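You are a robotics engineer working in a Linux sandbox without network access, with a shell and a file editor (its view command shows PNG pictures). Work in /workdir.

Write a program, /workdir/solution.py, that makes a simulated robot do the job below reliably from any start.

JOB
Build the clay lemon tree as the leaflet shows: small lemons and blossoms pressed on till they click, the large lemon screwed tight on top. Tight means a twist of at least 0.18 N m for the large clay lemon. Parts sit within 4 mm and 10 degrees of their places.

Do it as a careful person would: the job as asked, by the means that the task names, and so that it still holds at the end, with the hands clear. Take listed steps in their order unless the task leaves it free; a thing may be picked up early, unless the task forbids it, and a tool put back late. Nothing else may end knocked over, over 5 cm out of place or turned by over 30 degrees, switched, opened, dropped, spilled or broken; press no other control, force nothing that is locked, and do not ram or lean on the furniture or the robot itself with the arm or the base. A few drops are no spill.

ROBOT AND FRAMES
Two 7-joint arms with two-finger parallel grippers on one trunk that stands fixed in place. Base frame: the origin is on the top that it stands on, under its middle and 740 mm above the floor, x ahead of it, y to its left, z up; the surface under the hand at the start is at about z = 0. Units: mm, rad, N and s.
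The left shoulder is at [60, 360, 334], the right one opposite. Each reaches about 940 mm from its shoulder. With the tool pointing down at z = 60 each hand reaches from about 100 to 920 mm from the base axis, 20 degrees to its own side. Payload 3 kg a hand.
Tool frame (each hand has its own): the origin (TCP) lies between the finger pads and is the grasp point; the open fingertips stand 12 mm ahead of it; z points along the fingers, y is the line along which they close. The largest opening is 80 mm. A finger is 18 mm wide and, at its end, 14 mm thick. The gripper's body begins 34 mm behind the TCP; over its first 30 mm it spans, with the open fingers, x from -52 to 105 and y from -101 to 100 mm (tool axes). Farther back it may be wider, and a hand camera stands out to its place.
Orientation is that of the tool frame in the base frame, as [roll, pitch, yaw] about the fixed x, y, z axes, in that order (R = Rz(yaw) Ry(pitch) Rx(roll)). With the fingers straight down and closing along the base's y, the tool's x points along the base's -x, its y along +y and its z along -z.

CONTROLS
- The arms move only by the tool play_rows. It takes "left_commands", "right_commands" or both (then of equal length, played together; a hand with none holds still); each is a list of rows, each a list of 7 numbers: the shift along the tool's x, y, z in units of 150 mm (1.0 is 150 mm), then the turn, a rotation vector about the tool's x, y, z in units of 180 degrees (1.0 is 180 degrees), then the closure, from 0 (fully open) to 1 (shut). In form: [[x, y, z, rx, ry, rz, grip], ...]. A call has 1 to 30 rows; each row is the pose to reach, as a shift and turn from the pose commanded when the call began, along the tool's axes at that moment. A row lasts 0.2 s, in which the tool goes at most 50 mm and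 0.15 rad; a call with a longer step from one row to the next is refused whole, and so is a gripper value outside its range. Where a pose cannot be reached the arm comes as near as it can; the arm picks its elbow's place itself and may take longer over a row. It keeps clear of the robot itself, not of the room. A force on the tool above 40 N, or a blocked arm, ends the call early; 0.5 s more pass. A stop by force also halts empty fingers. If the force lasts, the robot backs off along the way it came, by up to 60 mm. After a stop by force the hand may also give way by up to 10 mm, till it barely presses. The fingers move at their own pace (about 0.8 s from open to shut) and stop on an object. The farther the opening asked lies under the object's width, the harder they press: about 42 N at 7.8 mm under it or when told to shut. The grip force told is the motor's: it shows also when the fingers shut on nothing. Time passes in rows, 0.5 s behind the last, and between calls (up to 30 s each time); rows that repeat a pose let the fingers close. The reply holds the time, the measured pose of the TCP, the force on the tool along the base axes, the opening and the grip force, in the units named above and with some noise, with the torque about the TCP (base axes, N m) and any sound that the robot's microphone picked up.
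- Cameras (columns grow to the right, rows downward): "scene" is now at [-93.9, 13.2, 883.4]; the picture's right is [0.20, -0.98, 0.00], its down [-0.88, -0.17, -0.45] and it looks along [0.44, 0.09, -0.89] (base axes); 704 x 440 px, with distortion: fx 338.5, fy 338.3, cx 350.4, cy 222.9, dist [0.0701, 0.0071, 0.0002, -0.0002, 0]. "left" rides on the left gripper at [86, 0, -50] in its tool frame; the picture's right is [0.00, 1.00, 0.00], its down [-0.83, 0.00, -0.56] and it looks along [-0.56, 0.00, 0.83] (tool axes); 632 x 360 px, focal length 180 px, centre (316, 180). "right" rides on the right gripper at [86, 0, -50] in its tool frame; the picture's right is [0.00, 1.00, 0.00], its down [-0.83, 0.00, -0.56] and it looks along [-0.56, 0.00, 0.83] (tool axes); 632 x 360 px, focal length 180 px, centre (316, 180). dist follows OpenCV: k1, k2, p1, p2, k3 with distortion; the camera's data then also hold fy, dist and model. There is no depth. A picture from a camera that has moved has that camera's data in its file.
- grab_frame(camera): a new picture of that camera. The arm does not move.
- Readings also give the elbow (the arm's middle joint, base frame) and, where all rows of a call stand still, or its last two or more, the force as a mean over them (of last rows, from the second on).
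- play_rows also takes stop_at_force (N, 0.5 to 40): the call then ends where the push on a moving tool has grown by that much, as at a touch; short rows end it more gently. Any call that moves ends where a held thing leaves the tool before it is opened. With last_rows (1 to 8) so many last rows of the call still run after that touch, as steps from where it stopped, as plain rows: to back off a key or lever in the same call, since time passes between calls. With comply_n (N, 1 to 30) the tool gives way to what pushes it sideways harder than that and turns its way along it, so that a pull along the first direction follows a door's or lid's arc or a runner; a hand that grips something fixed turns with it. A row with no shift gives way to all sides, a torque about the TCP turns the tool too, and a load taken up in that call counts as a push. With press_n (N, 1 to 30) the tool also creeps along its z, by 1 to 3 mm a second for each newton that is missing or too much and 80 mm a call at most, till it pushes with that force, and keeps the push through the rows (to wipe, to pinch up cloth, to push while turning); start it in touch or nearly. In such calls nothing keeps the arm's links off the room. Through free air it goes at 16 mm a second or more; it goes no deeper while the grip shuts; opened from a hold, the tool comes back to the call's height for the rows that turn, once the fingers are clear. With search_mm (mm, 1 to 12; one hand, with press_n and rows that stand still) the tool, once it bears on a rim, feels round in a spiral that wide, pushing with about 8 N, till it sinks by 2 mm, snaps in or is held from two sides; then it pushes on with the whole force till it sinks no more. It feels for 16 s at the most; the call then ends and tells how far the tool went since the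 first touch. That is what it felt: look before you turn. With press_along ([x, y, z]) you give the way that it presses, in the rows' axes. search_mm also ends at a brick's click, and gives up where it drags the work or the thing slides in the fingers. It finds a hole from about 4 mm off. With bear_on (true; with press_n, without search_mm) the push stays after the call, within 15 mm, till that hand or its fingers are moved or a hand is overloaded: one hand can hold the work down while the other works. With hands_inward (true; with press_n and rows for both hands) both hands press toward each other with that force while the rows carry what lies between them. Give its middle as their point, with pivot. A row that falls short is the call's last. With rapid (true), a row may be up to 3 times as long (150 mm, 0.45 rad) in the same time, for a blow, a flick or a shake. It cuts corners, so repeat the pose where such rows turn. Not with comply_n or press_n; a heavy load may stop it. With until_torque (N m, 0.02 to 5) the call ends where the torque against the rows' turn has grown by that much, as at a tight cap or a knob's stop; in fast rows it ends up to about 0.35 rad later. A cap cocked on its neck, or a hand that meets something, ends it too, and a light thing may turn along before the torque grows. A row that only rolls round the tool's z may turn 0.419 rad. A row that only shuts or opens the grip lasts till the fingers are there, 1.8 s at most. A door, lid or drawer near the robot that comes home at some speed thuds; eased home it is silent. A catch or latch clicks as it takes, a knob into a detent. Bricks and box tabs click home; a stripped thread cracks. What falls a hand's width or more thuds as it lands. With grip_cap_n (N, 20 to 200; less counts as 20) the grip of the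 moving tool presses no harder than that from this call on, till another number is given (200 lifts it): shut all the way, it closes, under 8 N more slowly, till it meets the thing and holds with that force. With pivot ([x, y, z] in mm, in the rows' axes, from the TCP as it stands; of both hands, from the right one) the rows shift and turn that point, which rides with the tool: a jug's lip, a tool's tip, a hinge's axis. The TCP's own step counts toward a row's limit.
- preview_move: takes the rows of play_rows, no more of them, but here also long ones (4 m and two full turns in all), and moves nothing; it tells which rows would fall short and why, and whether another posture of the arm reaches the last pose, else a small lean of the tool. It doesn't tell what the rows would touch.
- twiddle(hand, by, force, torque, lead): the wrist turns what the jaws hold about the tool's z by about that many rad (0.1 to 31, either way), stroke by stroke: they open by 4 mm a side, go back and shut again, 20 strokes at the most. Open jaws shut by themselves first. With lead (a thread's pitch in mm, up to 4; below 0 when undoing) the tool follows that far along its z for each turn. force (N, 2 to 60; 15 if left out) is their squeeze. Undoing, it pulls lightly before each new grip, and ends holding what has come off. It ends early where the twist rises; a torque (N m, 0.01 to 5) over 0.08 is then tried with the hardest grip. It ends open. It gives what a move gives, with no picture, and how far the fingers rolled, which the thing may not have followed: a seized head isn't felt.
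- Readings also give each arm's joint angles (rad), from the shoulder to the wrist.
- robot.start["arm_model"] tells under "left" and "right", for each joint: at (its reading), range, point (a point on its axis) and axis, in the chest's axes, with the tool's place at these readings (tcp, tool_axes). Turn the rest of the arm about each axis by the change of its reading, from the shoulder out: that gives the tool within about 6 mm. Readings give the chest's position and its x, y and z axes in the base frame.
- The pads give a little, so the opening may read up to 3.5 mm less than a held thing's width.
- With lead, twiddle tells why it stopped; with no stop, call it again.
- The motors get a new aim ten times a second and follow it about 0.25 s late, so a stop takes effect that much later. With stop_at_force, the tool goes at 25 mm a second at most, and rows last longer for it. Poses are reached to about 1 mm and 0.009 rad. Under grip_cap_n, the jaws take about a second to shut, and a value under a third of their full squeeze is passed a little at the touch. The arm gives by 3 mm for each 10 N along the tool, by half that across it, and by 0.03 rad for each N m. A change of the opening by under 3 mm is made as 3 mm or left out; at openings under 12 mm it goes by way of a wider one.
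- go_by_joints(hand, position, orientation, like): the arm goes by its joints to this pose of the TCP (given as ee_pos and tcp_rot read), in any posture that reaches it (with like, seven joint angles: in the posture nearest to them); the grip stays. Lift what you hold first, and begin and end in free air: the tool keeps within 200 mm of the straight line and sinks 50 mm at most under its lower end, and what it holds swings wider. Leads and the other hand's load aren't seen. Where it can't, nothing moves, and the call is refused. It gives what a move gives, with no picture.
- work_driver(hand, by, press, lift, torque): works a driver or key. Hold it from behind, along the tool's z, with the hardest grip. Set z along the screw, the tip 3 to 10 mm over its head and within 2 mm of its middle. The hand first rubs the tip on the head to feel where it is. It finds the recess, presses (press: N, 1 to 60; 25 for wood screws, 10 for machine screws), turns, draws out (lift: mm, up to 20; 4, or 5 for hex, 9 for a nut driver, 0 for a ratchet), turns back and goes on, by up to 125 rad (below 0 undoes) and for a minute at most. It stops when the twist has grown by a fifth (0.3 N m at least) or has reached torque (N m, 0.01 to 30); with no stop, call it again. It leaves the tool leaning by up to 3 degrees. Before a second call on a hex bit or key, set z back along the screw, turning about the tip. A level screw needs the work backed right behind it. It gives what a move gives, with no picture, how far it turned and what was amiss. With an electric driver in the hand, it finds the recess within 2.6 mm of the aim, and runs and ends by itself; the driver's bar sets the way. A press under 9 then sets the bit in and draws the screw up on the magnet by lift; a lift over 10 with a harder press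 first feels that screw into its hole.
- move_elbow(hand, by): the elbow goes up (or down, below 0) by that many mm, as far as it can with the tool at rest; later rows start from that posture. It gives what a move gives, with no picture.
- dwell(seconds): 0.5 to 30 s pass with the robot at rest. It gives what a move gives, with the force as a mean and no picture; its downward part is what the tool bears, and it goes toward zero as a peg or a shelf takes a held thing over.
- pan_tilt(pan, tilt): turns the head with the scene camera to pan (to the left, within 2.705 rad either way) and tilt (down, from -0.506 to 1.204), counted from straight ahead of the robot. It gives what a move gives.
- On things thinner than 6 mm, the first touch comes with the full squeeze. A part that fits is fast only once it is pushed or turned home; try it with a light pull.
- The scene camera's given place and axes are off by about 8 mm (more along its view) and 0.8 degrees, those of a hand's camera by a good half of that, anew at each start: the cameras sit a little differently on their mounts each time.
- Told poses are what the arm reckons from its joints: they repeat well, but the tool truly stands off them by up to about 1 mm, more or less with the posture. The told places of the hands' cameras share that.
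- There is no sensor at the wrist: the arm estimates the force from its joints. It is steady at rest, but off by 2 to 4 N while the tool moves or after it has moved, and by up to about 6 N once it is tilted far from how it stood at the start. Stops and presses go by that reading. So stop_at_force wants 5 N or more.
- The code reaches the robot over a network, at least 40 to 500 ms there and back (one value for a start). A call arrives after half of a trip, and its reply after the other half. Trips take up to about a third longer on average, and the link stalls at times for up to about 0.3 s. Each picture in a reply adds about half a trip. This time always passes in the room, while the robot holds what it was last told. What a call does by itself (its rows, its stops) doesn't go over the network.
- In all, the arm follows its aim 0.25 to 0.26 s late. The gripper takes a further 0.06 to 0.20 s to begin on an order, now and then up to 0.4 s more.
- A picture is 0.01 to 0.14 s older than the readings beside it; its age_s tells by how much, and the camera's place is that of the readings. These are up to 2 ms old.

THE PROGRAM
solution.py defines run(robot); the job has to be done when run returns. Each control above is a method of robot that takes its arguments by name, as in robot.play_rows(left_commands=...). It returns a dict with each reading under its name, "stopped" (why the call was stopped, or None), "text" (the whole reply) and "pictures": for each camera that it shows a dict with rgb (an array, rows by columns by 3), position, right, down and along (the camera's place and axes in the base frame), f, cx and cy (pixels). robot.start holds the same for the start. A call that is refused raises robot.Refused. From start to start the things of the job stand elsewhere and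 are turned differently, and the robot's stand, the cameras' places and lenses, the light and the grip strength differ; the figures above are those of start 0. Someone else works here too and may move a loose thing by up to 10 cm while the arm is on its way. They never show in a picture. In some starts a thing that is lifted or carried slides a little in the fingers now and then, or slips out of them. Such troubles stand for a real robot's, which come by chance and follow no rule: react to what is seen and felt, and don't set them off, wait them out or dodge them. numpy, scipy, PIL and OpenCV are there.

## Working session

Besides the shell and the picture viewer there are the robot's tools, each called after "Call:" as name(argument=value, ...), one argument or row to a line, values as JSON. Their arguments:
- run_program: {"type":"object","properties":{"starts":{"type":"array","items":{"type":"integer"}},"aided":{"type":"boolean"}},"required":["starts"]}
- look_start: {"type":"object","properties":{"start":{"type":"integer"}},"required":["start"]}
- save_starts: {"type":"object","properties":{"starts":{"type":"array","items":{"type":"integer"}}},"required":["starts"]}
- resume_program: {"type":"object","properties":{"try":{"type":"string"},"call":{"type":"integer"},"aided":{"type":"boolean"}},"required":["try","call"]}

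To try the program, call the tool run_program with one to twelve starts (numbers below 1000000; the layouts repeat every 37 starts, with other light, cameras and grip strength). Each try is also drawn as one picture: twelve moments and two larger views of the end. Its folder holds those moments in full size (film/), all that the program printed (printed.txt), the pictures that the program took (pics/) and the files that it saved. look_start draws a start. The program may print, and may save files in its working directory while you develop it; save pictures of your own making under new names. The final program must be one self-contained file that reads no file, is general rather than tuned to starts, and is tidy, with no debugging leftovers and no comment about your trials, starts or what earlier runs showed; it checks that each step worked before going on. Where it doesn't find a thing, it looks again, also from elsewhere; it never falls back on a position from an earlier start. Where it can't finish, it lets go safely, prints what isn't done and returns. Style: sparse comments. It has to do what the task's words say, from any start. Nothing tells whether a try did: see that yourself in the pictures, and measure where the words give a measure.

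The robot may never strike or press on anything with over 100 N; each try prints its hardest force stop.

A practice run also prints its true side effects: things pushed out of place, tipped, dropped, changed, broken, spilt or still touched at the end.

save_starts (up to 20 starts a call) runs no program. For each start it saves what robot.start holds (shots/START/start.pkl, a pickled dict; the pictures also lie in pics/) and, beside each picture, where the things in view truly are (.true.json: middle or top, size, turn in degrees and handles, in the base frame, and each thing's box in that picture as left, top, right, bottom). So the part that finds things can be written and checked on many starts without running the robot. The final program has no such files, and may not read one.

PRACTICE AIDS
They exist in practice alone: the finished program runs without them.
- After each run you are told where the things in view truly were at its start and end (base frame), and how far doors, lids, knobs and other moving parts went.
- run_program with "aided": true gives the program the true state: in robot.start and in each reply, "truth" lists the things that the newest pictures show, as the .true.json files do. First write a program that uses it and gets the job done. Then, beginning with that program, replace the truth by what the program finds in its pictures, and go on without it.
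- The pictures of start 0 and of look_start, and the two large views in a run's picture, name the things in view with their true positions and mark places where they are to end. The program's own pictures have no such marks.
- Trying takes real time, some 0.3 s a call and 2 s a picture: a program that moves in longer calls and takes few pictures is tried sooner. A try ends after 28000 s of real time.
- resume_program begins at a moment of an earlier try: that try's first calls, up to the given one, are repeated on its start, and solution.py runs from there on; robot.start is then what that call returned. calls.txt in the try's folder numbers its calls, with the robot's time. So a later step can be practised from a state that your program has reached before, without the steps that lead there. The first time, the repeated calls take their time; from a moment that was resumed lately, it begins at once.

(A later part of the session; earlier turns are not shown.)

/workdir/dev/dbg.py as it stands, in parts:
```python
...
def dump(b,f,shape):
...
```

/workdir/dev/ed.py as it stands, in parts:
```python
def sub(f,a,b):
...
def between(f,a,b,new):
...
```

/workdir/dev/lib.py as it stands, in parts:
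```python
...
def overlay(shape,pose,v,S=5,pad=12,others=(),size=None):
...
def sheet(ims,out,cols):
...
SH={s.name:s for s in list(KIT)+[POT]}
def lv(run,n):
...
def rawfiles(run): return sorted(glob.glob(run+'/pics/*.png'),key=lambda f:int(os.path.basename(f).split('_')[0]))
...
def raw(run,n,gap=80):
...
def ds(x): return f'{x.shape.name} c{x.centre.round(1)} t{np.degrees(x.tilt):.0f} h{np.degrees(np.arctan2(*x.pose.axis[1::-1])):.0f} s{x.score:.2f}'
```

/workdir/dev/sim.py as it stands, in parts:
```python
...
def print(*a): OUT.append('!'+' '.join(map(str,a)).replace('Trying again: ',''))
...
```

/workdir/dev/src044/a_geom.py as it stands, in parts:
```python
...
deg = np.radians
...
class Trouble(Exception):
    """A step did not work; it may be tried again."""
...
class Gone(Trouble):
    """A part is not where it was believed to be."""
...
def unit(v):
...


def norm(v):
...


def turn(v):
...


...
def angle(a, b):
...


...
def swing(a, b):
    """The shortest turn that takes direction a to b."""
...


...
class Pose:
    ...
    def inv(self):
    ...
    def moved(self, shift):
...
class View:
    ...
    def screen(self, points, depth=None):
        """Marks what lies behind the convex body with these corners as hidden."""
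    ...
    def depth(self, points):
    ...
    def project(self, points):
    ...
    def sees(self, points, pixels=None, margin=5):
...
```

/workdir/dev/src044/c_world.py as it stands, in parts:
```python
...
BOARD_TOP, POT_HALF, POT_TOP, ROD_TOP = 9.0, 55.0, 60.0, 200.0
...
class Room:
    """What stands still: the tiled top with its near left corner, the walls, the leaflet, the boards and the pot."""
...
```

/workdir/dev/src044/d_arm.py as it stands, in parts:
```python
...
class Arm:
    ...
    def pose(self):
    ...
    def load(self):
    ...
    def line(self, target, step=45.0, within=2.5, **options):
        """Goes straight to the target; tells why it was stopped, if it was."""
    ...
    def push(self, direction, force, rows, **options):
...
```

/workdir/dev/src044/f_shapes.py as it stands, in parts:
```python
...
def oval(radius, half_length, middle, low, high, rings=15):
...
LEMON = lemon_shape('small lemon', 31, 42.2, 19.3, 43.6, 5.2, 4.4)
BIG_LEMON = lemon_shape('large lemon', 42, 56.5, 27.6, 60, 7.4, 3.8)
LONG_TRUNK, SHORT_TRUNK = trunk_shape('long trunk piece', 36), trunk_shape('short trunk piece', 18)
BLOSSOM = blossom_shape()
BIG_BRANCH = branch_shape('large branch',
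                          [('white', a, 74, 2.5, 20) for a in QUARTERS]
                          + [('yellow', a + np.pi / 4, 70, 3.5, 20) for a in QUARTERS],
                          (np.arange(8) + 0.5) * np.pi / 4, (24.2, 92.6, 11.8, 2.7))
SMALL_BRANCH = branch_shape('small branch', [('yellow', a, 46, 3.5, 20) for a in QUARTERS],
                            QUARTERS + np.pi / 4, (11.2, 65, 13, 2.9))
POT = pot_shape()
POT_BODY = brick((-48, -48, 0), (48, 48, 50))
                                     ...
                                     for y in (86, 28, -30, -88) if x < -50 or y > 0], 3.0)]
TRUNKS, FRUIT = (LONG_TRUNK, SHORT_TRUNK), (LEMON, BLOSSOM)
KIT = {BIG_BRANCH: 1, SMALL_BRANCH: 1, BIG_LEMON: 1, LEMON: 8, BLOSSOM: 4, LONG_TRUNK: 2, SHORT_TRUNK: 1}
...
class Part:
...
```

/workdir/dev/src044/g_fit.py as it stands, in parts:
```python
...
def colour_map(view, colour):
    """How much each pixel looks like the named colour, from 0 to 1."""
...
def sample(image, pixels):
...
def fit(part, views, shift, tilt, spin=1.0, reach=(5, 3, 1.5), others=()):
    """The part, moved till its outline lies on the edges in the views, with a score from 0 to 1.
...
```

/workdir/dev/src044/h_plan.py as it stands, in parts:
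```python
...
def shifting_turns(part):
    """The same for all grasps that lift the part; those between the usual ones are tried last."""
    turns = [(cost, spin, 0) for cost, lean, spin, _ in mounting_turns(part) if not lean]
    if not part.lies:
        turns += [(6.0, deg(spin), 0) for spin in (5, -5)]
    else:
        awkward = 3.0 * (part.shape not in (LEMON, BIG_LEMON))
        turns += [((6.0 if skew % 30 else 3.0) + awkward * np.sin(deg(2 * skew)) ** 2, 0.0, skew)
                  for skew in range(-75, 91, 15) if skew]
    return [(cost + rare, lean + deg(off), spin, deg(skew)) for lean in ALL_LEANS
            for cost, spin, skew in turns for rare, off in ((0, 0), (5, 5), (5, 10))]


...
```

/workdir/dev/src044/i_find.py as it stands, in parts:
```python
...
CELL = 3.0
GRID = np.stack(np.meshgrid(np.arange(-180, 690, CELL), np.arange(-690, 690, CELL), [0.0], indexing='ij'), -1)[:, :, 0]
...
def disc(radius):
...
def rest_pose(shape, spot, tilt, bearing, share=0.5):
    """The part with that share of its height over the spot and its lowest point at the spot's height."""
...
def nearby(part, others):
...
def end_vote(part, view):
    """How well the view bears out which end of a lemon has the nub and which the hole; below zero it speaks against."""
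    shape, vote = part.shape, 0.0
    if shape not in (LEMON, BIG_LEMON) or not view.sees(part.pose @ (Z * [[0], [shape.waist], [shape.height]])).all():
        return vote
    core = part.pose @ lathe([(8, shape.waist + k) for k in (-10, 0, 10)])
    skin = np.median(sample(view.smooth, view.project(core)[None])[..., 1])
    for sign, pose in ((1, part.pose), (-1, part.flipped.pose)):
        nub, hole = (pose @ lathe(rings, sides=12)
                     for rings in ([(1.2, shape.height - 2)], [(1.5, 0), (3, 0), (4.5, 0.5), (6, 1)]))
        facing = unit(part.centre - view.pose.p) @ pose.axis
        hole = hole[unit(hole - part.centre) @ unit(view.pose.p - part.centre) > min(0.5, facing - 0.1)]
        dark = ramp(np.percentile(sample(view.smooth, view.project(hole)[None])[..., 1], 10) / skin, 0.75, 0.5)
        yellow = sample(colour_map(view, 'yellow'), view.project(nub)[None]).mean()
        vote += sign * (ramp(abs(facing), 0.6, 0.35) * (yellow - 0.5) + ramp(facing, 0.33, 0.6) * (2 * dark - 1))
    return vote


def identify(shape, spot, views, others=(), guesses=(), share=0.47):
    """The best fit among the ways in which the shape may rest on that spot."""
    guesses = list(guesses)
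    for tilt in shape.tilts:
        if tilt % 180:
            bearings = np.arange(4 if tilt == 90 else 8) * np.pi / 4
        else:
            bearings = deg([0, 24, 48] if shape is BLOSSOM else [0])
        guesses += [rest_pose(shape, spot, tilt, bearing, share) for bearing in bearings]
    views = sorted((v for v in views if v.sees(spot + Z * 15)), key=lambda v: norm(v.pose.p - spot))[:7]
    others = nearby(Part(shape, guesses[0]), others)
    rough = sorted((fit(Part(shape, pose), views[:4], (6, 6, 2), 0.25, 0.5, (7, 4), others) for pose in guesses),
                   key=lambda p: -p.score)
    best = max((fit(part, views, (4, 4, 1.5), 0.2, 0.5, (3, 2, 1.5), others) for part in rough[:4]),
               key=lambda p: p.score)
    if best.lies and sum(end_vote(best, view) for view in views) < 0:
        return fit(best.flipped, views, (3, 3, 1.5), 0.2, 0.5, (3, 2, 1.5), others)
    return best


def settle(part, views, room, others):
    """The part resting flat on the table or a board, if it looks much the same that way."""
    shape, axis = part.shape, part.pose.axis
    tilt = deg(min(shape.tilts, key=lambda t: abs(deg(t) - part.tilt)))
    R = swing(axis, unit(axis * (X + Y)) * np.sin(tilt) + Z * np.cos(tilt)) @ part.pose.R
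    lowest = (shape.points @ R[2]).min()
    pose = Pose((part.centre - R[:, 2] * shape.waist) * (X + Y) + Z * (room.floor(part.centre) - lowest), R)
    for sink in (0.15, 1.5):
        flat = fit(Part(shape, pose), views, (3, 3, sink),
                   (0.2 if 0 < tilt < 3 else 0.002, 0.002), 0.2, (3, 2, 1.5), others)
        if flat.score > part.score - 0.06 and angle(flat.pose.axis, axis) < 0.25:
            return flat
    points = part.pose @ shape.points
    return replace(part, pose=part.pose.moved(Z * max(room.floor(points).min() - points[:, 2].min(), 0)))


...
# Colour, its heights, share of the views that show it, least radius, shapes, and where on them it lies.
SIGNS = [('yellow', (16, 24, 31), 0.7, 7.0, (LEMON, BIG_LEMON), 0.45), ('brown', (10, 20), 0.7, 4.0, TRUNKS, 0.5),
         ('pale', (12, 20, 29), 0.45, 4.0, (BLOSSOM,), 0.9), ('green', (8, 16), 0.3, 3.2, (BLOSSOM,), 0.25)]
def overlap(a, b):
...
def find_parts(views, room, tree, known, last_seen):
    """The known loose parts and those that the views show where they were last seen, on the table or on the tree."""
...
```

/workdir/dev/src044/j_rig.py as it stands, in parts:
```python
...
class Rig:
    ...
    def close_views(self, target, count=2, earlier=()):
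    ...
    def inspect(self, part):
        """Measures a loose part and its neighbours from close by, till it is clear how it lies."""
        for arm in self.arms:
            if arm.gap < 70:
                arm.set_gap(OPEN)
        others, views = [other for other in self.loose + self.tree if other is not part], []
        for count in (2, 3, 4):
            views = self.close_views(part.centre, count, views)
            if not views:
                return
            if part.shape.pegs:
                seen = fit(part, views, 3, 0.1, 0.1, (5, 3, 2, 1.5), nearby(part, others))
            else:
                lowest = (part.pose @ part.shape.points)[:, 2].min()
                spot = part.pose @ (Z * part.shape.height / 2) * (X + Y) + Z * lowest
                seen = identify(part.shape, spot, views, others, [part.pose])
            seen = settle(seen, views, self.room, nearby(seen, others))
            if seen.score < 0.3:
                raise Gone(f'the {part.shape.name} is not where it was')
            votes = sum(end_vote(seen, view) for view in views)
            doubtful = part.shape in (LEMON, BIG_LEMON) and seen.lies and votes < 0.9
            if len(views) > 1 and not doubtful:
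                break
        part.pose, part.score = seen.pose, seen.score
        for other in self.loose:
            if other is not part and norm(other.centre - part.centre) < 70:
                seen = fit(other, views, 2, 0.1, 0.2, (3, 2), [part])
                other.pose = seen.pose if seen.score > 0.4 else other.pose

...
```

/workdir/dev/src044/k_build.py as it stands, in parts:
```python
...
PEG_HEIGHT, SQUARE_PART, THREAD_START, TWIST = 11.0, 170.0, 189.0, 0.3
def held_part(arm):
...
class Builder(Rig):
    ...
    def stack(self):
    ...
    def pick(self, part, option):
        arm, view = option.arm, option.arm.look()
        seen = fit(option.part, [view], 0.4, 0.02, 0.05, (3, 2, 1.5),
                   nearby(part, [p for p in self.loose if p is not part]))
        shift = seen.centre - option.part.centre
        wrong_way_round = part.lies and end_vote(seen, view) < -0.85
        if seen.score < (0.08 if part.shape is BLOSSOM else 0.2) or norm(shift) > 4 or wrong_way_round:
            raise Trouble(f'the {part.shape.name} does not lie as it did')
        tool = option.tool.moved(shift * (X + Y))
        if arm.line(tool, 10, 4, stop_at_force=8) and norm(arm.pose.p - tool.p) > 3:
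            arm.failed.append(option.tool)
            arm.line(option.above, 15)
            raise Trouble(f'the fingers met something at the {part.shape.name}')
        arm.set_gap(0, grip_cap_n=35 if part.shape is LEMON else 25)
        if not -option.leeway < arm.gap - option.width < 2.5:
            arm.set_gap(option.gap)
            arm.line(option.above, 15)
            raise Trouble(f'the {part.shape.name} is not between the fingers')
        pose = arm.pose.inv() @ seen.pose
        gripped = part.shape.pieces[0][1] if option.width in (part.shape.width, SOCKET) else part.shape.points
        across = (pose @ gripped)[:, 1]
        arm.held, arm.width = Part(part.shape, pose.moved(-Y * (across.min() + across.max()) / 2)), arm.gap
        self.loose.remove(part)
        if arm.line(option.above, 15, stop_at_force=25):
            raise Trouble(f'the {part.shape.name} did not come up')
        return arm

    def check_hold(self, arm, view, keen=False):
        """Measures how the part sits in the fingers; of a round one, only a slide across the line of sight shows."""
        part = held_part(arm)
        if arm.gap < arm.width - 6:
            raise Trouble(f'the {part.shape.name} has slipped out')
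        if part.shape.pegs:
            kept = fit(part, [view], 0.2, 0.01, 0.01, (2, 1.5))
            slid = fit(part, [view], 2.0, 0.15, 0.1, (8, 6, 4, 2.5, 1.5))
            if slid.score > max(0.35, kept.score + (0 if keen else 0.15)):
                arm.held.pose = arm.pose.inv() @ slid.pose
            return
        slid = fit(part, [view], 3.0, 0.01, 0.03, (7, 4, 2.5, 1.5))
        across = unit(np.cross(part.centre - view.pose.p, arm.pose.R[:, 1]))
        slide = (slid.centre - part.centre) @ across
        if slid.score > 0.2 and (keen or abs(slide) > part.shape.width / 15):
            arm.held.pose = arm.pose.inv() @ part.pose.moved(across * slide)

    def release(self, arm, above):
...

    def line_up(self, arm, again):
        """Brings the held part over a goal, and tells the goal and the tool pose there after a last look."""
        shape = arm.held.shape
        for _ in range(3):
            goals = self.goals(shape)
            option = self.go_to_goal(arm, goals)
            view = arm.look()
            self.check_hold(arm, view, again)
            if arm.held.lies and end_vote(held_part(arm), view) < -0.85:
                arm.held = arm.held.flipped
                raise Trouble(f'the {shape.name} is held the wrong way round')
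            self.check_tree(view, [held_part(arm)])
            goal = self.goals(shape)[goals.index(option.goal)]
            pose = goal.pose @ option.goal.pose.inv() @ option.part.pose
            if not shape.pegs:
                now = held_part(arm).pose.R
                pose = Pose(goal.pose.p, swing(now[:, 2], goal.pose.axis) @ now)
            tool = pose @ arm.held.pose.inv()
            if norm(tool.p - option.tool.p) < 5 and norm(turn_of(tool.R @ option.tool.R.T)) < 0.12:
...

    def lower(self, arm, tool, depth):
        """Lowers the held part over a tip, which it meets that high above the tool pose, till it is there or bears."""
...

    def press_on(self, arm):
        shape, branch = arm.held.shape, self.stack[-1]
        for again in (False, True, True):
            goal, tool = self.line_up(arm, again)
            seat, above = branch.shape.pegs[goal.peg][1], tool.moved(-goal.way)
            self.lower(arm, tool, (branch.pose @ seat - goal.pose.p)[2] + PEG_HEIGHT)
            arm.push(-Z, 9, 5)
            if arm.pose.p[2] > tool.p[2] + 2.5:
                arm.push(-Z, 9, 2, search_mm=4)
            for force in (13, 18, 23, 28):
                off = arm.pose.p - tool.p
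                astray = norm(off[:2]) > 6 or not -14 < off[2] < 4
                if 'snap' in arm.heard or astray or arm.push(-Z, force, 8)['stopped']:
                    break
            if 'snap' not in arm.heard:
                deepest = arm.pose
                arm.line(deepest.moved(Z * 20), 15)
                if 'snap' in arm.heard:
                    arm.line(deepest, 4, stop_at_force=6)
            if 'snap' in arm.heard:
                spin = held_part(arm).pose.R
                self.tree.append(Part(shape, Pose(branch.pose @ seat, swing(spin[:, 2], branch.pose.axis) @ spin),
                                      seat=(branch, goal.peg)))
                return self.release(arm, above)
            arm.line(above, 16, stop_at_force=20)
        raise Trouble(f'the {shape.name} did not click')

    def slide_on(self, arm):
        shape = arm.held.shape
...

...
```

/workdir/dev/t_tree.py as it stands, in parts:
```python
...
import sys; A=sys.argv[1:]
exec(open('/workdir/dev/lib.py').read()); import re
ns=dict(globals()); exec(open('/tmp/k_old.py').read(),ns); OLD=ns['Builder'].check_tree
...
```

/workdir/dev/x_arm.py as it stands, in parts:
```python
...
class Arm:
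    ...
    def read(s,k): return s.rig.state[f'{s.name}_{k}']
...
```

View /tmp/m.png

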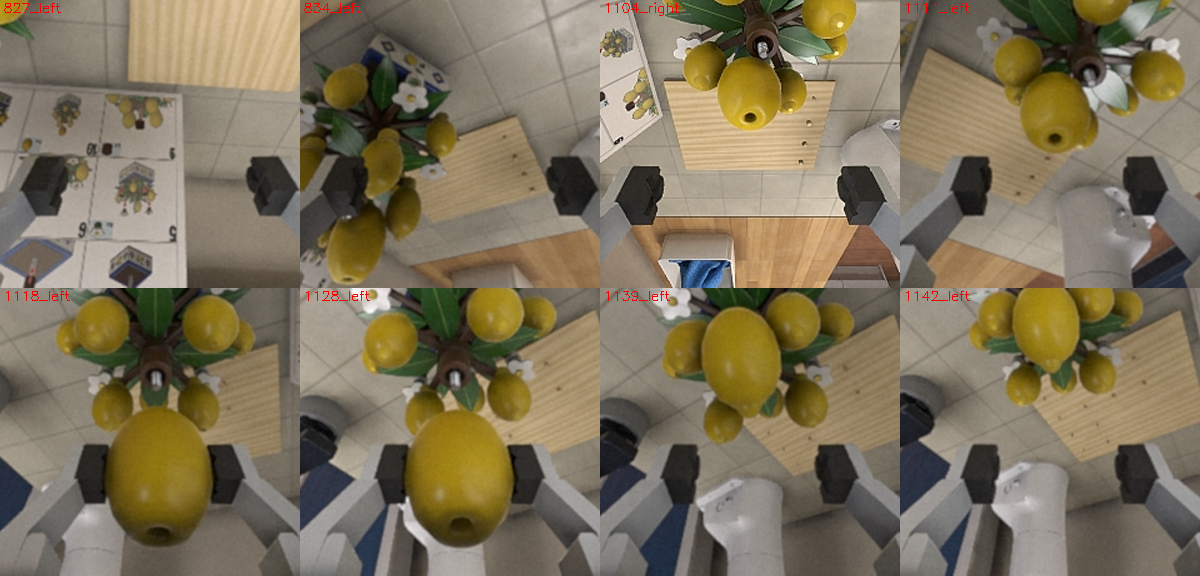

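```bash
cd /workdir; cat > dev/t_hole.py <<'EOF'
exec(open('/workdir/dev/lib.py').read())
import re
# collects crops of held / to-be-picked lemons once
out=[]
for f in sorted(glob.glob('/workdir/runs/03[6-9]_*/log.txt')+glob.glob('/workdir/runs/04[0-2]_*/log.txt'))[int(sys.argv[1])::2]:
    run=os.path.dirname(f); ctx=None
    for l in open(f):
        if '> line_up' in l: ctx='up'
        if '> put_down' in l: ctx='down'
        m=re.search(r'fit (pick|check_hold) v(\d+) (small lemon|large lemon)\(([-\d. ]+)\)',l)
        if m and (m[1]=='pick' or ctx=='up'):
            d=pickle.load(open(f'{run}/v/{int(m[2]):03d}.pkl','rb')); at=np.array(m[4].split(),float)
            k,name,p,R=min((x for x in d['parts'] if x[1]==m[3] and x[0]==('loose' if m[1]=='pick' else 'held')),key=lambda x:norm(x[2]-at))
            out.append((m[1],run,int(m[2]),name,at if m[1]=='pick' else p,R))
pickle.dump(out,open(f'/tmp/holes{sys.argv[1]}.pkl','wb')); print(len(out))
EOF
python3 dev/t_hole.py 0; python3 dev/t_hole.py 1; cat > /tmp/t2.py <<'EOF'
exec(open('/workdir/dev/lib.py').read())
def stray_hole(part, view):
    shape=part.shape
    scale=view.f/view.depth(part.centre)
    green=view.smooth[...,1]+4
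    dark=green/cv2.morphologyEx(green,cv2.MORPH_CLOSE,disc(int(8*scale)))
    skin=part.pose@((oval(shape.width/2,shape.waist,shape.waist,0,2*shape.waist,30)-Z*shape.waist)*0.8+Z*shape.waist)
    px=view.project(skin)
    facing=unit(part.centre-view.pose.p)@part.pose.axis
    ok=(facing<0)|(norm(px-view.project(part.pose.p))>12*scale)
    return sample(cv2.blur(dark,(3,3)),px[ok][None]).min()
res=[]
if sys.argv[1]=='0':
    run='runs/044_start188'
    g=Part(BIG_LEMON,rest_pose(BIG_LEMON,np.array([453,-380,0.]),88,deg(32),.46)); v=raw(run,734,56); print('pick',end_vote(g,v),stray_hole(g,v))
    held=v.tool.moved(-50*Z).inv()@g.pose
    for n in (743,754): v=raw(run,n,41); h=Part(BIG_LEMON,v.tool@held); print(n,end_vote(h,v),stray_hole(h,v))
    v=raw(run,1118,41); h=Part(BIG_LEMON,Pose(v.tool.p-Z*27.6)); print(1118,end_vote(h,v),stray_hole(h,v))
    run='runs/044_start304'; vs=[raw(run,319),raw(run,323),raw(run,329,44)]; lem=identify(LEMON,np.array([228,-277,9.]),vs)
    room=Room(); room.floor=lambda p:np.full(np.shape(p)[:-1],9.)
    for k in (2,3):
        p=identify(BLOSSOM,np.array([198,-294,9.]),vs[:k],[lem]); print(ds(p),ds(settle(p,vs[:k],room,[lem])))
for kind,run,n,name,p,R in pickle.load(open(f'/tmp/holes{sys.argv[1]}.pkl','rb')):
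    v=lv(run,n); part=Part(SH[name],Pose(p,R)); res.append((kind,run,n,name,end_vote(part,v),stray_hole(part,v),p,R))
pickle.dump(res,open(f'/tmp/hres{sys.argv[1]}.pkl','wb'))
EOF
time (python3 /tmp/t2.py 0 & python3 /tmp/t2.py 1; wait); cat > /tmp/t3.py <<'EOF'
exec(open('/workdir/dev/lib.py').read())
res=sum((pickle.load(open(f'/tmp/hres{k}.pkl','rb')) for k in (0,1)),[]); ims=[]
for kind in('pick','check_hold'):
    R=[r for r in res if r[0]==kind]; a=np.array([r[4:6] for r in R]); print(kind,len(a),np.percentile(a,[0,.5,1,5,50],axis=0).T.round(2))
    for key in (4,5):
        for r in sorted(R,key=lambda r:r[key])[:6]:
            im=overlay(SH[r[3]],Pose(*r[6:]),lv(r[1],r[2]),size=170); cv2.putText(im,f'{r[1][15:17]}_{r[1].split("start")[1]} {r[2]} {r[4]:.1f} {r[5]:.2f}',(2,14),0,.42,(255,255,255),1); ims.append(im)
sheet(ims,'/tmp/m.png',6)
EOF
python3 /tmp/t3.py
```

```text
469
445
pick 0.06945371627807617 0.10711758
743 1.0 0.12811598
754 1.0 0.3050022
1118 0.0 0.2644
blossom c[ 196.7 -294.8   31. ] t15 h177 s0.49 blossom c[ 196.7 -294.8   31. ] t15 h177 s0.49
blossom c[ 197.2 -294.3   28.9] t1 h-178 s0.49 blossom c[ 197.  -294.4   28.4] t0 h-119 s0.48
pick 503 [[-1.   -0.43 -0.28  0.11  1.  ]
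 [ 0.42  0.46  0.5   0.65  0.79]]
check_hold 411 [[-1.03 -0.94 -0.93 -0.77  0.  ]
 [ 0.33  0.38  0.43  0.5   0.66]]
real	0m22.385s
user	0m41.141s
sys	0m2.002s
```

View /tmp/m.png

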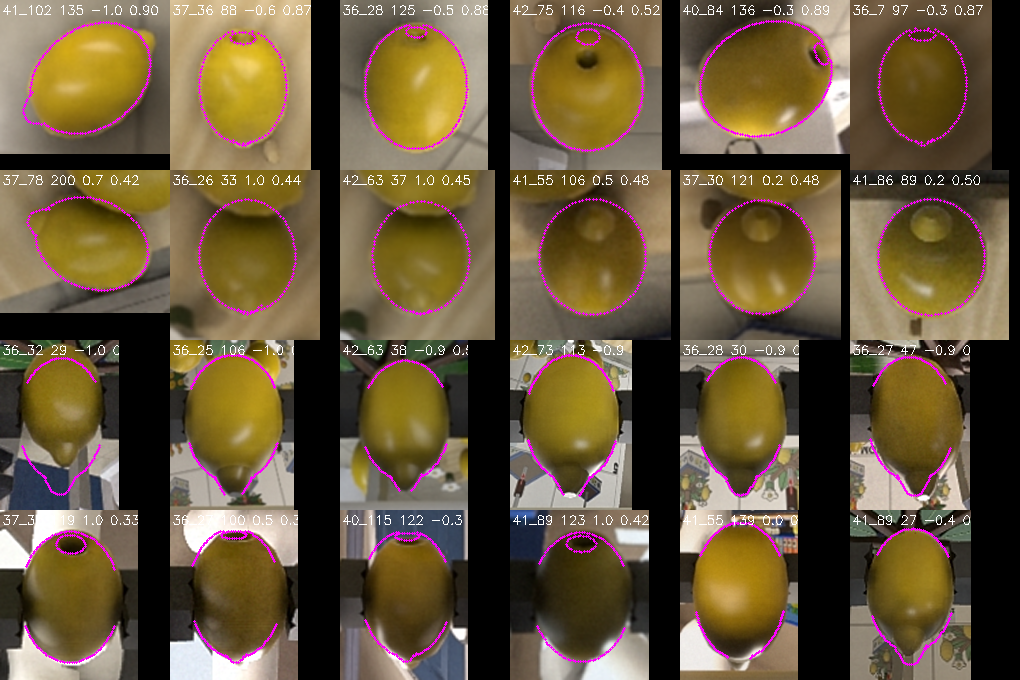

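```bash
cd /workdir; cat dev/ed.py; cat > /tmp/e.py <<'EOF'
exec(open('/workdir/dev/ed.py').read())
sub('i_','''def identify(shape''','''def hole_astray(part, view):
    """Whether a lemon shows a dark hole anywhere but at its mouth."""
    shape = part.shape
    skin = part.pose @ oval(shape.width / 2, shape.waist, shape.waist, 6, 2 * shape.waist, 30)
    skin = skin[view.sees(skin) & ((unit(skin - part.centre) * unit(view.pose.p - skin)).sum(1) > FACE)]
    if shape not in LEMONS or not len(skin):
        return False
    light = view.smooth[..., 1] + 4
    around = cv2.morphologyEx(light, cv2.MORPH_CLOSE, disc(int(8 * view.f / max(view.depth(part.centre), 60))))
    return sample(cv2.blur(light / around, (3, 3)), view.project(skin)[None]).min()


def identify(shape''')
sub('f_','TRUNKS, FRUIT = (LONG_TRUNK, SHORT_TRUNK), (LEMON, BLOSSOM)','TRUNKS, LEMONS, FRUIT = (LONG_TRUNK, SHORT_TRUNK), (LEMON, BIG_LEMON), (LEMON, BLOSSOM)')
sub('i_','if shape not in (LEMON, BIG_LEMON) or','if shape not in LEMONS or')
sub('i_','7.0, (LEMON, BIG_LEMON), 0.45','7.0, LEMONS, 0.45')
sub('h_','not in (LEMON, BIG_LEMON))','not in LEMONS)')
EOF
python3 /tmp/e.py; cat > /tmp/t2.py <<'EOF'
exec(open('/workdir/dev/lib.py').read())
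def ha(p,v):
    global FACE; o=[]
    for FACE in (0.15,0.3,0.45): o.append(float(hole_astray(p,v)) or 1)
    return np.round(o,2)
res=[]
if sys.argv[1]=='0':
    run='runs/044_start188'
    g=Part(BIG_LEMON,rest_pose(BIG_LEMON,np.array([453,-380,0.]),88,deg(32),.46)); v=raw(run,734,56); print('pick',ha(g,v))
    held=v.tool.moved(-50*Z).inv()@g.pose
    for n in (743,754): v=raw(run,n,41); h=Part(BIG_LEMON,v.tool@held); print(n,ha(h,v))
    for n in (1118,1128): v=raw(run,n,41); h=Part(BIG_LEMON,Pose(v.tool.p-Z*27.6)); print(n,ha(h,v))
for kind,run,n,name,p,R in pickle.load(open(f'/tmp/holes{sys.argv[1]}.pkl','rb')):
    v=lv(run,n); part=Part(SH[name],Pose(p,R)); res.append((kind,run,n,name,ha(part,v),ha(part.flipped,v),unit(part.centre-v.pose.p)@part.pose.axis))
pickle.dump(res,open(f'/tmp/hres{sys.argv[1]}.pkl','wb'))
EOF
(python3 /tmp/t2.py 0 & python3 /tmp/t2.py 1; wait); cat > /tmp/t3.py <<'EOF'
import pickle,numpy as np
res=sum((pickle.load(open(f'/tmp/hres{k}.pkl','rb')) for k in (0,1)),[])
for kind in('pick','check_hold'):
    R=[r for r in res if r[0]==kind]; a=np.array([r[4] for r in R]); print(kind,len(a),np.percentile(a,[0,.5,1,5,50],axis=0).T.round(2).tolist())
    a=np.array([r[5] for r in R if r[6]>.6]); print('  flipped, hole in view',len(a),np.percentile(a,[10,50,75,90],axis=0).T.round(2).tolist())
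EOF
python3 /tmp/t3.py
```

```text
def sub(f,a,b):
    f='/workdir/src/'+[x for x in __import__('os').listdir('/workdir/src') if x.startswith(f)][0]
    s=open(f).read(); assert s.count(a)==1,(f,s.count(a),a); open(f,'w').write(s.replace(a,b))
def between(f,a,b,new):
    f='/workdir/src/'+[x for x in __import__('os').listdir('/workdir/src') if x.startswith(f)][0]
    s=open(f).read(); assert s.count(a)==1,(f,s.count(a),a); i=s.index(a); j=s.index(b,i+1) if b else len(s); open(f,'w').write(s[:i]+new+s[j:])
pick [0.1 0.1 0.1]
743 [0.15 0.15 0.15]
754 [0.34 0.34 0.34]
1118 [0.35 0.35 0.35]
1128 [0.25 0.25 0.38]
pick 503 [[0.41, 0.44, 0.47, 0.55, 0.73], [0.41, 0.44, 0.48, 0.55, 0.74], [0.41, 0.44, 0.49, 0.56, 0.76]]
  flipped, hole in view 44 [[0.25, 0.39, 0.47, 0.56], [0.25, 0.39, 0.47, 0.56], [0.25, 0.39, 0.47, 0.56]]
check_hold 411 [[0.23, 0.29, 0.32, 0.4, 0.55], [0.23, 0.32, 0.33, 0.42, 0.56], [0.23, 0.33, 0.36, 0.45, 0.59]]
  flipped, hole in view 25 [[0.11, 0.22, 0.24, 0.29], [0.11, 0.22, 0.24, 0.29], [0.11, 0.22, 0.24, 0.29]]
```

```bash
cd /workdir; cat > /tmp/e.py <<'EOF'
exec(open('/workdir/dev/ed.py').read())
between('i_','''    light = view.smooth[..., 1] + 4
''','''

def identify''','''    light, radius = cv2.blur(view.smooth[..., 1] + 4, (3, 3)), round(RAD * view.f / max(view.depth(skin).min(), 50))
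    ring = cv2.circle(np.zeros((2 * radius + 1,) * 2, np.uint8), (radius, radius), radius, 1)
    return sample(light / cv2.erode(light, ring), view.project(skin)[None]).min()
''')
sub('i_','> FACE','> 0.3')
EOF
python3 /tmp/e.py; sed -i 's/global FACE/global RAD/; s/for FACE in (0.15,0.3,0.45)/for RAD in (5,6.5,8)/' /tmp/t2.py; (python3 /tmp/t2.py 0 & python3 /tmp/t2.py 1; wait); python3 /tmp/t3.py
```

```text
pick [0.15 0.13 0.13]
743 [0.21 0.16 0.17]
754 [0.41 0.39 0.4 ]
1118 [0.69 0.61 0.56]
1128 [0.75 0.75 0.73]
pick 503 [[0.82, 0.85, 0.86, 0.9, 0.98], [0.78, 0.83, 0.85, 0.88, 0.97], [0.74, 0.79, 0.8, 0.85, 0.97]]
  flipped, hole in view 44 [[0.34, 0.62, 0.73, 0.87], [0.3, 0.56, 0.7, 0.83], [0.32, 0.57, 0.7, 0.9]]
check_hold 411 [[0.77, 0.79, 0.79, 0.85, 0.96], [0.75, 0.77, 0.78, 0.84, 0.95], [0.64, 0.68, 0.69, 0.78, 0.96]]
  flipped, hole in view 25 [[0.19, 0.29, 0.34, 0.39], [0.14, 0.27, 0.34, 0.37], [0.15, 0.27, 0.34, 0.42]]
```

```bash
cd /workdir; cat > /tmp/e.py <<'EOF'
exec(open('/workdir/dev/ed.py').read())
sub('i_','round(RAD *','round(6.5 *')
sub('i_','view.project(skin)[None]).min()','view.project(skin)[None]).min() < 0.65')
sub('i_','''def identify(shape''','''def end_support(part, views):
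    return sum(part.lies * end_vote(part, view) - 2 * hole_astray(part, view) for view in views)


def identify(shape''')
between('i_','''    if best.lies and sum(end_vote''','''

def settle''','''    if end_support(best, views) < 0:
        flipped = fit(best.flipped, views, (3, 3, 1.5), 0.2, 0.5, (4, 3, 2, 1.5), others)
        return max(best, flipped, key=lambda p: end_support(p, views))
    return best
''')
between('j_','''        others, views = [other for other in self.loose + self.tree''','''        part.pose, part.score = seen.pose''','''        others, views, seen = [other for other in self.loose + self.tree if other is not part], [], part
        for count in (2, 3, 4):
            views, before = self.close_views(seen.centre, count, views), seen
            if not views:
                return
            if part.shape.pegs:
                seen = fit(before, views, 3, 0.1, 0.1, (5, 3, 2, 1.5), nearby(before, others))
            else:
                lowest = (before.pose @ part.shape.points)[:, 2].min()
                spot = before.pose @ (Z * part.shape.height / 2) * (X + Y) + Z * lowest
                seen = identify(part.shape, spot, views, others, [before.pose])
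            seen = settle(seen, views, self.room, nearby(seen, others))
            if seen.score < 0.3 or any(overlap(seen, other) for other in others):
                raise Gone(f'the {part.shape.name} is not where it was')
            steady = norm(seen.centre - before.centre) < 5 and np.abs(deg(part.shape.tilts) - seen.tilt).min() < 0.03
            ends_known = end_support(seen, views) > (0.9 if part.shape in LEMONS and seen.lies else -1)
            if len(views) > 1 and steady and ends_known:
                break
''')
sub('k_','''        wrong_way_round = part.lies and end_vote(seen, view) < -0.85
        if seen.score < (0.08 if part.shape is BLOSSOM else 0.2) or norm(shift) > 4 or wrong_way_round:
''','''        least = 0.08 if part.shape is BLOSSOM else 0.3 if part.shape in LEMONS else 0.2
        if seen.score < least or norm(shift) > 4 or end_support(seen, [view]) < -0.85:
''')
sub('k_','''        if slid.score > 0.2 and (keen or abs(slide) > part.shape.width / 15):''','''        if slid.score > 0.2 and abs(slide) > part.shape.width / 15:''')
sub('k_','''    def line_up(self, arm, again):''','''    def line_up(self, arm, again=False):''')
sub('k_','''            if arm.held.lies and end_vote(held_part(arm), view) < -0.85:''','''            if hole_astray(held_part(arm), view) or arm.held.lies and end_vote(held_part(arm), view) < -0.85:''')
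between('k_','''    def press_on(self, arm):''','''    def slide_on''','''    def press_on(self, arm):
        """One try only: a part that has missed its peg may have turned in the fingers, and is taken afresh."""
        shape, branch = arm.held.shape, self.stack[-1]
        goal, tool = self.line_up(arm)
        seat, above = branch.shape.pegs[goal.peg][1], tool.moved(-goal.way)
        self.lower(arm, tool, (branch.pose @ seat - goal.pose.p)[2] + PEG_HEIGHT)
        arm.push(-Z, 9, 5)
        if arm.pose.p[2] > tool.p[2] + 2.5:
            arm.push(-Z, 9, 2, search_mm=4)
        for force in (13, 18, 23, 28):
            off = arm.pose.p - tool.p
            astray = norm(off[:2]) > 6 or not -14 < off[2] < 4
            if 'snap' in arm.heard or astray or arm.push(-Z, force, 8)['stopped']:
                break
        if 'snap' not in arm.heard:
            deepest = arm.pose
            arm.line(deepest.moved(Z * 20), 15)
            if 'snap' not in arm.heard:
                arm.line(above, 16, stop_at_force=20)
                raise Trouble(f'the {shape.name} did not click')
            arm.line(deepest, 4, stop_at_force=6)
        spin = held_part(arm).pose.R
        self.tree.append(Part(shape, Pose(branch.pose @ seat, swing(spin[:, 2], branch.pose.axis) @ spin),
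                              seat=(branch, goal.peg)))
        self.release(arm, above)

''')
sub('k_','''        for again in (False, True, True):
            goal, tool = self.line_up(arm, again)''','''        for attempt in range(3 if shape.pegs else 1):
            goal, tool = self.line_up(arm, attempt > 0)''')
EOF
python3 /tmp/e.py
cat > dev/t_stray.py <<'EOF'
exec(open('/workdir/dev/lib.py').read())
def mktree(xy,yaw,big,fruit,small=None):
    room=Room(); room.corner=np.array([-102,650,0.]); room.pot=Part(POT,Pose((*xy,0),turn(Z*deg(yaw))))
    at=lambda z,a=0:Pose((*xy,z),turn(Z*deg(a)))
    tree=[Part(LONG_TRUNK,at(60)),Part(BIG_BRANCH,at(96,big))]; b=tree[1]
    for i,(c,s) in enumerate(BIG_BRANCH.pegs):
        if c=='yellow' or any(norm((b.pose@s)[:2]-f[:2])<15 for f in fruit): tree.append(Part(LEMON if c=='yellow' else BLOSSOM,Pose(b.pose@s),seat=(b,i)))
    if small is not None:
        tree+=[Part(LONG_TRUNK,at(114)),Part(SMALL_BRANCH,at(150,small))]; b=tree[-1]
        tree+=[Part(LEMON,Pose(b.pose@s),seat=(b,i)) for i,(c,s) in enumerate(SMALL_BRANCH.pegs)]+[Part(SHORT_TRUNK,at(168))]
    return room,tree
def listing(run,a,b,c):
    o=[]
    for f in rawfiles(run)[4:]:
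        n=int(os.path.basename(f).split('_')[0])
        if a<=n<=b:
            d=json.load(open(f[:-4]+'.json')); e=np.array(d['position'])-c
            if norm(e)<260 and angle(-e,d['along'])<.5: o.append(f"{n}:{norm(e):.0f}/{np.degrees(angle(e,Z)):.0f}/{np.degrees(np.arctan2(e[1],e[0])):.0f}")
    print(' '.join(o))
EOF
cat > /tmp/t.py <<'EOF'
exec(open('/workdir/dev/t_stray.py').read())
listing('runs/044_start304',380,1200,np.array([370,58,110])); listing('runs/044_start188',1139,1200,np.array([319,41,170]))
print([int(os.path.basename(f).split('_')[0]) for f in rawfiles('runs/044_start188') if 1155<int(os.path.basename(f).split('_')[0])<1250])
EOF
python3 /tmp/t.py
```

```text
445:180/53/-39 451:137/36/6 459:136/35/5 483:177/53/60 491:176/53/59 515:163/87/-141 523:162/87/-141 620:239/26/122 679:220/50/-139 688:257/60/58 692:216/54/-6 945:218/12/74 969:209/17/91 1151:224/51/-144
1139:166/33/55 1142:190/26/59 1145:189/27/-180 1148:189/27/-180 1151:189/26/60 1154:189/26/60 1157:189/27/-180 1168:244/46/-127 1177:229/38/59 1191:207/35/150
[1157, 1161, 1164, 1168, 1177, 1180, 1185, 1188, 1191, 1194, 1201, 1206, 1209, 1212, 1215, 1220, 1223, 1227, 1234, 1238, 1241, 1245]
```

```bash
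cd /workdir; cat > /tmp/t.py <<'EOF'
exec(open('/workdir/dev/t_stray.py').read())
run='runs/044_start304'
listing(run,524,2500,np.array([397,17,111]))
room,tree=mktree((319,41),116,-64,np.array([(288,107),(253,9),(351,-26),(386,72)]),-64)
run='runs/044_start188'
def screened(vs,tree):
    for v in vs:
        v.screen(room.pot.pose@POT_BODY)
        for part in tree:
            for _,pts in part.shape.pieces: v.screen(part.pose@pts)
    return vs
vs=screened([raw(run,n) for n in (1161,1164,1168,1177,1180,1185,1188,1191,1194,1201)],tree)
t=time.time(); print([ds(p) for p in find_parts(vs,room,tree,[],[])],time.time()-t)
cv=[raw(run,n) for n in (1142,1145,1191)]
ims=[]
for z in (160,175,190):
    p=identify(BIG_LEMON,np.array([335,70,z]),cv,tree); print(ds(p),[overlap(p,q) for q in tree].count(True))
ims=[overlay(p.shape,p.pose,v,size=330,pad=50) for v in cv]; sheet(ims,'/tmp/m.png',3)
EOF
python3 /tmp/t.py
```

```text
679:219/50/-156 945:229/22/99 969:226/28/105 973:240/18/-55 996:173/43/-78 999:179/45/-78 1010:178/45/-78 1014:179/45/-78 1025:178/45/-78 1028:178/45/-78 1040:178/45/-78 1043:180/45/-78 1054:180/45/-78 1301:254/50/-164 1648:256/42/159 1848:241/40/-147
[] 1.399878740310669
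large lemon c[331.   67.4 192.7] t55 h-136 s0.36 0
large lemon c[327.4  65.8 199. ] t43 h-107 s0.64 0
large lemon c[329.2  67.4 207.5] t69 h63 s0.25 0
```

View /tmp/m.png

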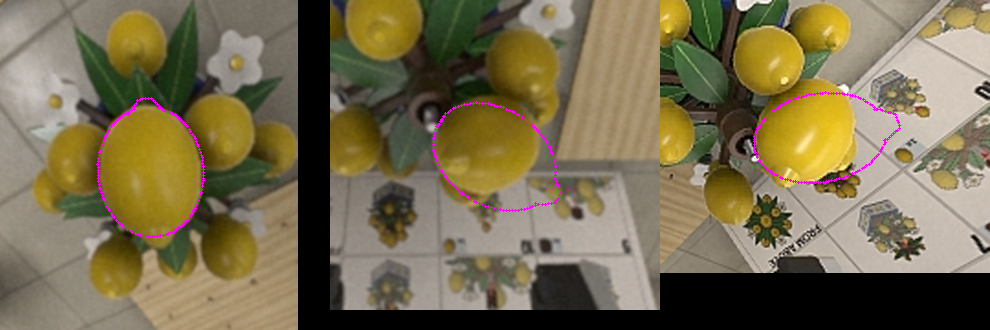

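```bash
cd /workdir; cat > /tmp/t.py <<'EOF'
exec(open('/workdir/dev/t_stray.py').read())
run='runs/044_start304'
room,tree=mktree((370,58),112,-64,np.array([(304,25),(436,91),(403,-8)]))
vs=[raw(run,n) for n in (945,969,973,679,996,1648)]
p=identify(BLOSSOM,np.array([397,17,101]),vs,tree); print(ds(p))
a,b=[],[]
for v in vs:
    u=v.project(np.array([397,17,111.])).astype(int); x,y=np.clip(u-35,0,(562,290))
    cut=lambda im:cv2.resize(im[y:y+70,x:x+70],(210,210),interpolation=cv2.INTER_CUBIC)
    a.append(cut(v.rgb[...,::-1])); b.append(cut(np.uint8(255*np.dstack([colour_map(v,'white'),colour_map(v,'green'),colour_map(v,'pale')]))))
sheet(a+b,'/tmp/m.png',6)
EOF
python3 /tmp/t.py
```

```text
blossom c[390.7  12.  114.2] t59 h-140 s0.50
```

View /tmp/m.png

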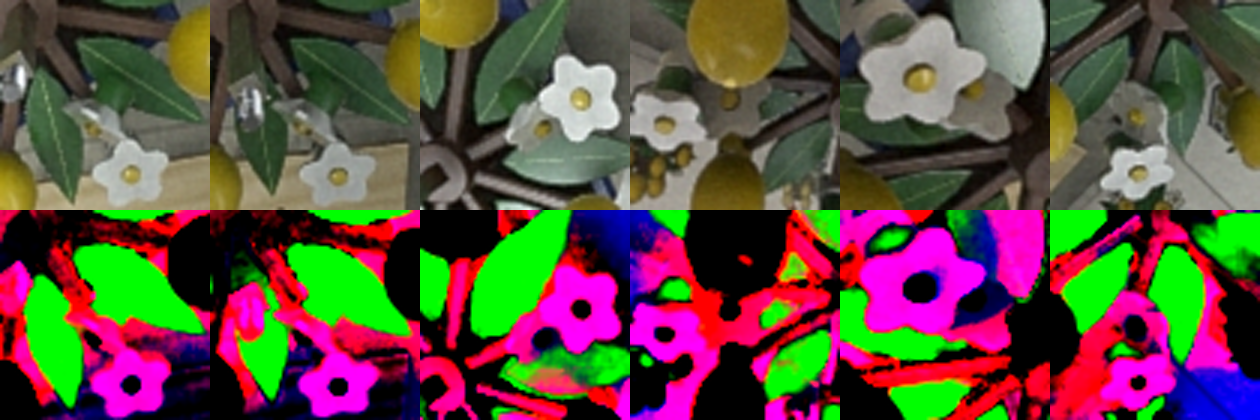

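```bash
cd /workdir; cat > /tmp/t.py <<'EOF'
exec(open('/workdir/dev/t_stray.py').read())
def comb(views,shape,pot,tree):
    whole=tree+[pot]; cover=np.vstack([p.balls for p in whole]); radius=shape.width*0.35
    step=round(shape.width/2/CELL)
    spots=GRID[::step,::step].reshape(-1,3); spots=spots[norm(spots-pot.pose.p)<90]
    apart=norm(spots[:,None,:2]-cover[:,:2]); reach=cover[:,3]+radius
    tops=np.where(apart<reach,cover[:,2]+np.sqrt(np.maximum(reach**2-apart**2,0)),0).max(1)-radius
    spots=(spots+Z*tops[:,None])[tops>POT_TOP]
    print(len(spots))
    return sorted((identify(shape,s,views,whole) for s in spots),key=lambda p:-p.score)
t=time.time()
if sys.argv[1]=='0':
    run='runs/044_start304'; room,tree=mktree((370,58),112,-64,np.array([(304,25),(436,91),(403,-8)])); shape=BLOSSOM; ns=(945,973,679,1648)
else:
    run='runs/044_start188'; room,tree=mktree((319,41),116,-64,np.array([(288,107),(253,9),(351,-26),(386,72)]),-64); shape=BIG_LEMON; ns=(1142,1145,1191,1168)
vs=[raw(run,n) for n in ns]
r=comb(vs,shape,room.pot,tree); print(time.time()-t); print('\n'.join(ds(p)+str(any(overlap(p,q) for q in tree)) for p in r[:9]))
EOF
OMP_NUM_THREADS=1 python3 /tmp/t.py 0 > /tmp/a0 & OMP_NUM_THREADS=1 python3 /tmp/t.py 1; wait; cat /tmp/a0
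```

```text
58
33.13980555534363
large lemon c[327.6  65.8 198.9] t43 h-108 s0.63False
large lemon c[327.8  68.  197.6] t83 h-87 s0.29False
large lemon c[332.6 -38.6 121.9] t90 h-95 s0.19True
large lemon c[363.4 -16.8 146.6] t93 h121 s0.17False
large lemon c[305.1  66.3 207.2] t70 h-48 s0.16True
large lemon c[321.8  45.4 213.9] t66 h-167 s0.16False
large lemon c[326.   23.9 208.5] t89 h-6 s0.14False
large lemon c[344.9  25.4 198. ] t93 h-103 s0.14True
large lemon c[333.1  69.  213.7] t109 h-138 s0.13False
112
55.77496552467346
blossom c[390.2  12.9 114.5] t69 h-120 s0.46False
blossom c[392.   12.  114.5] t78 h-144 s0.43False
blossom c[337.6 113.  109.1] t98 h33 s0.31False
blossom c[435.8  91.8 127. ] t176 h43 s0.30False
blossom c[341.  120.7 119.9] t61 h-12 s0.29False
blossom c[400.9  70.8 110.6] t63 h115 s0.27False
blossom c[405.1  -8.8 140.7] t53 h-77 s0.27False
blossom c[435.1  86.2 136. ] t94 h108 s0.24False
blossom c[381.1  12.1 116.6] t48 h-34 s0.24False
```

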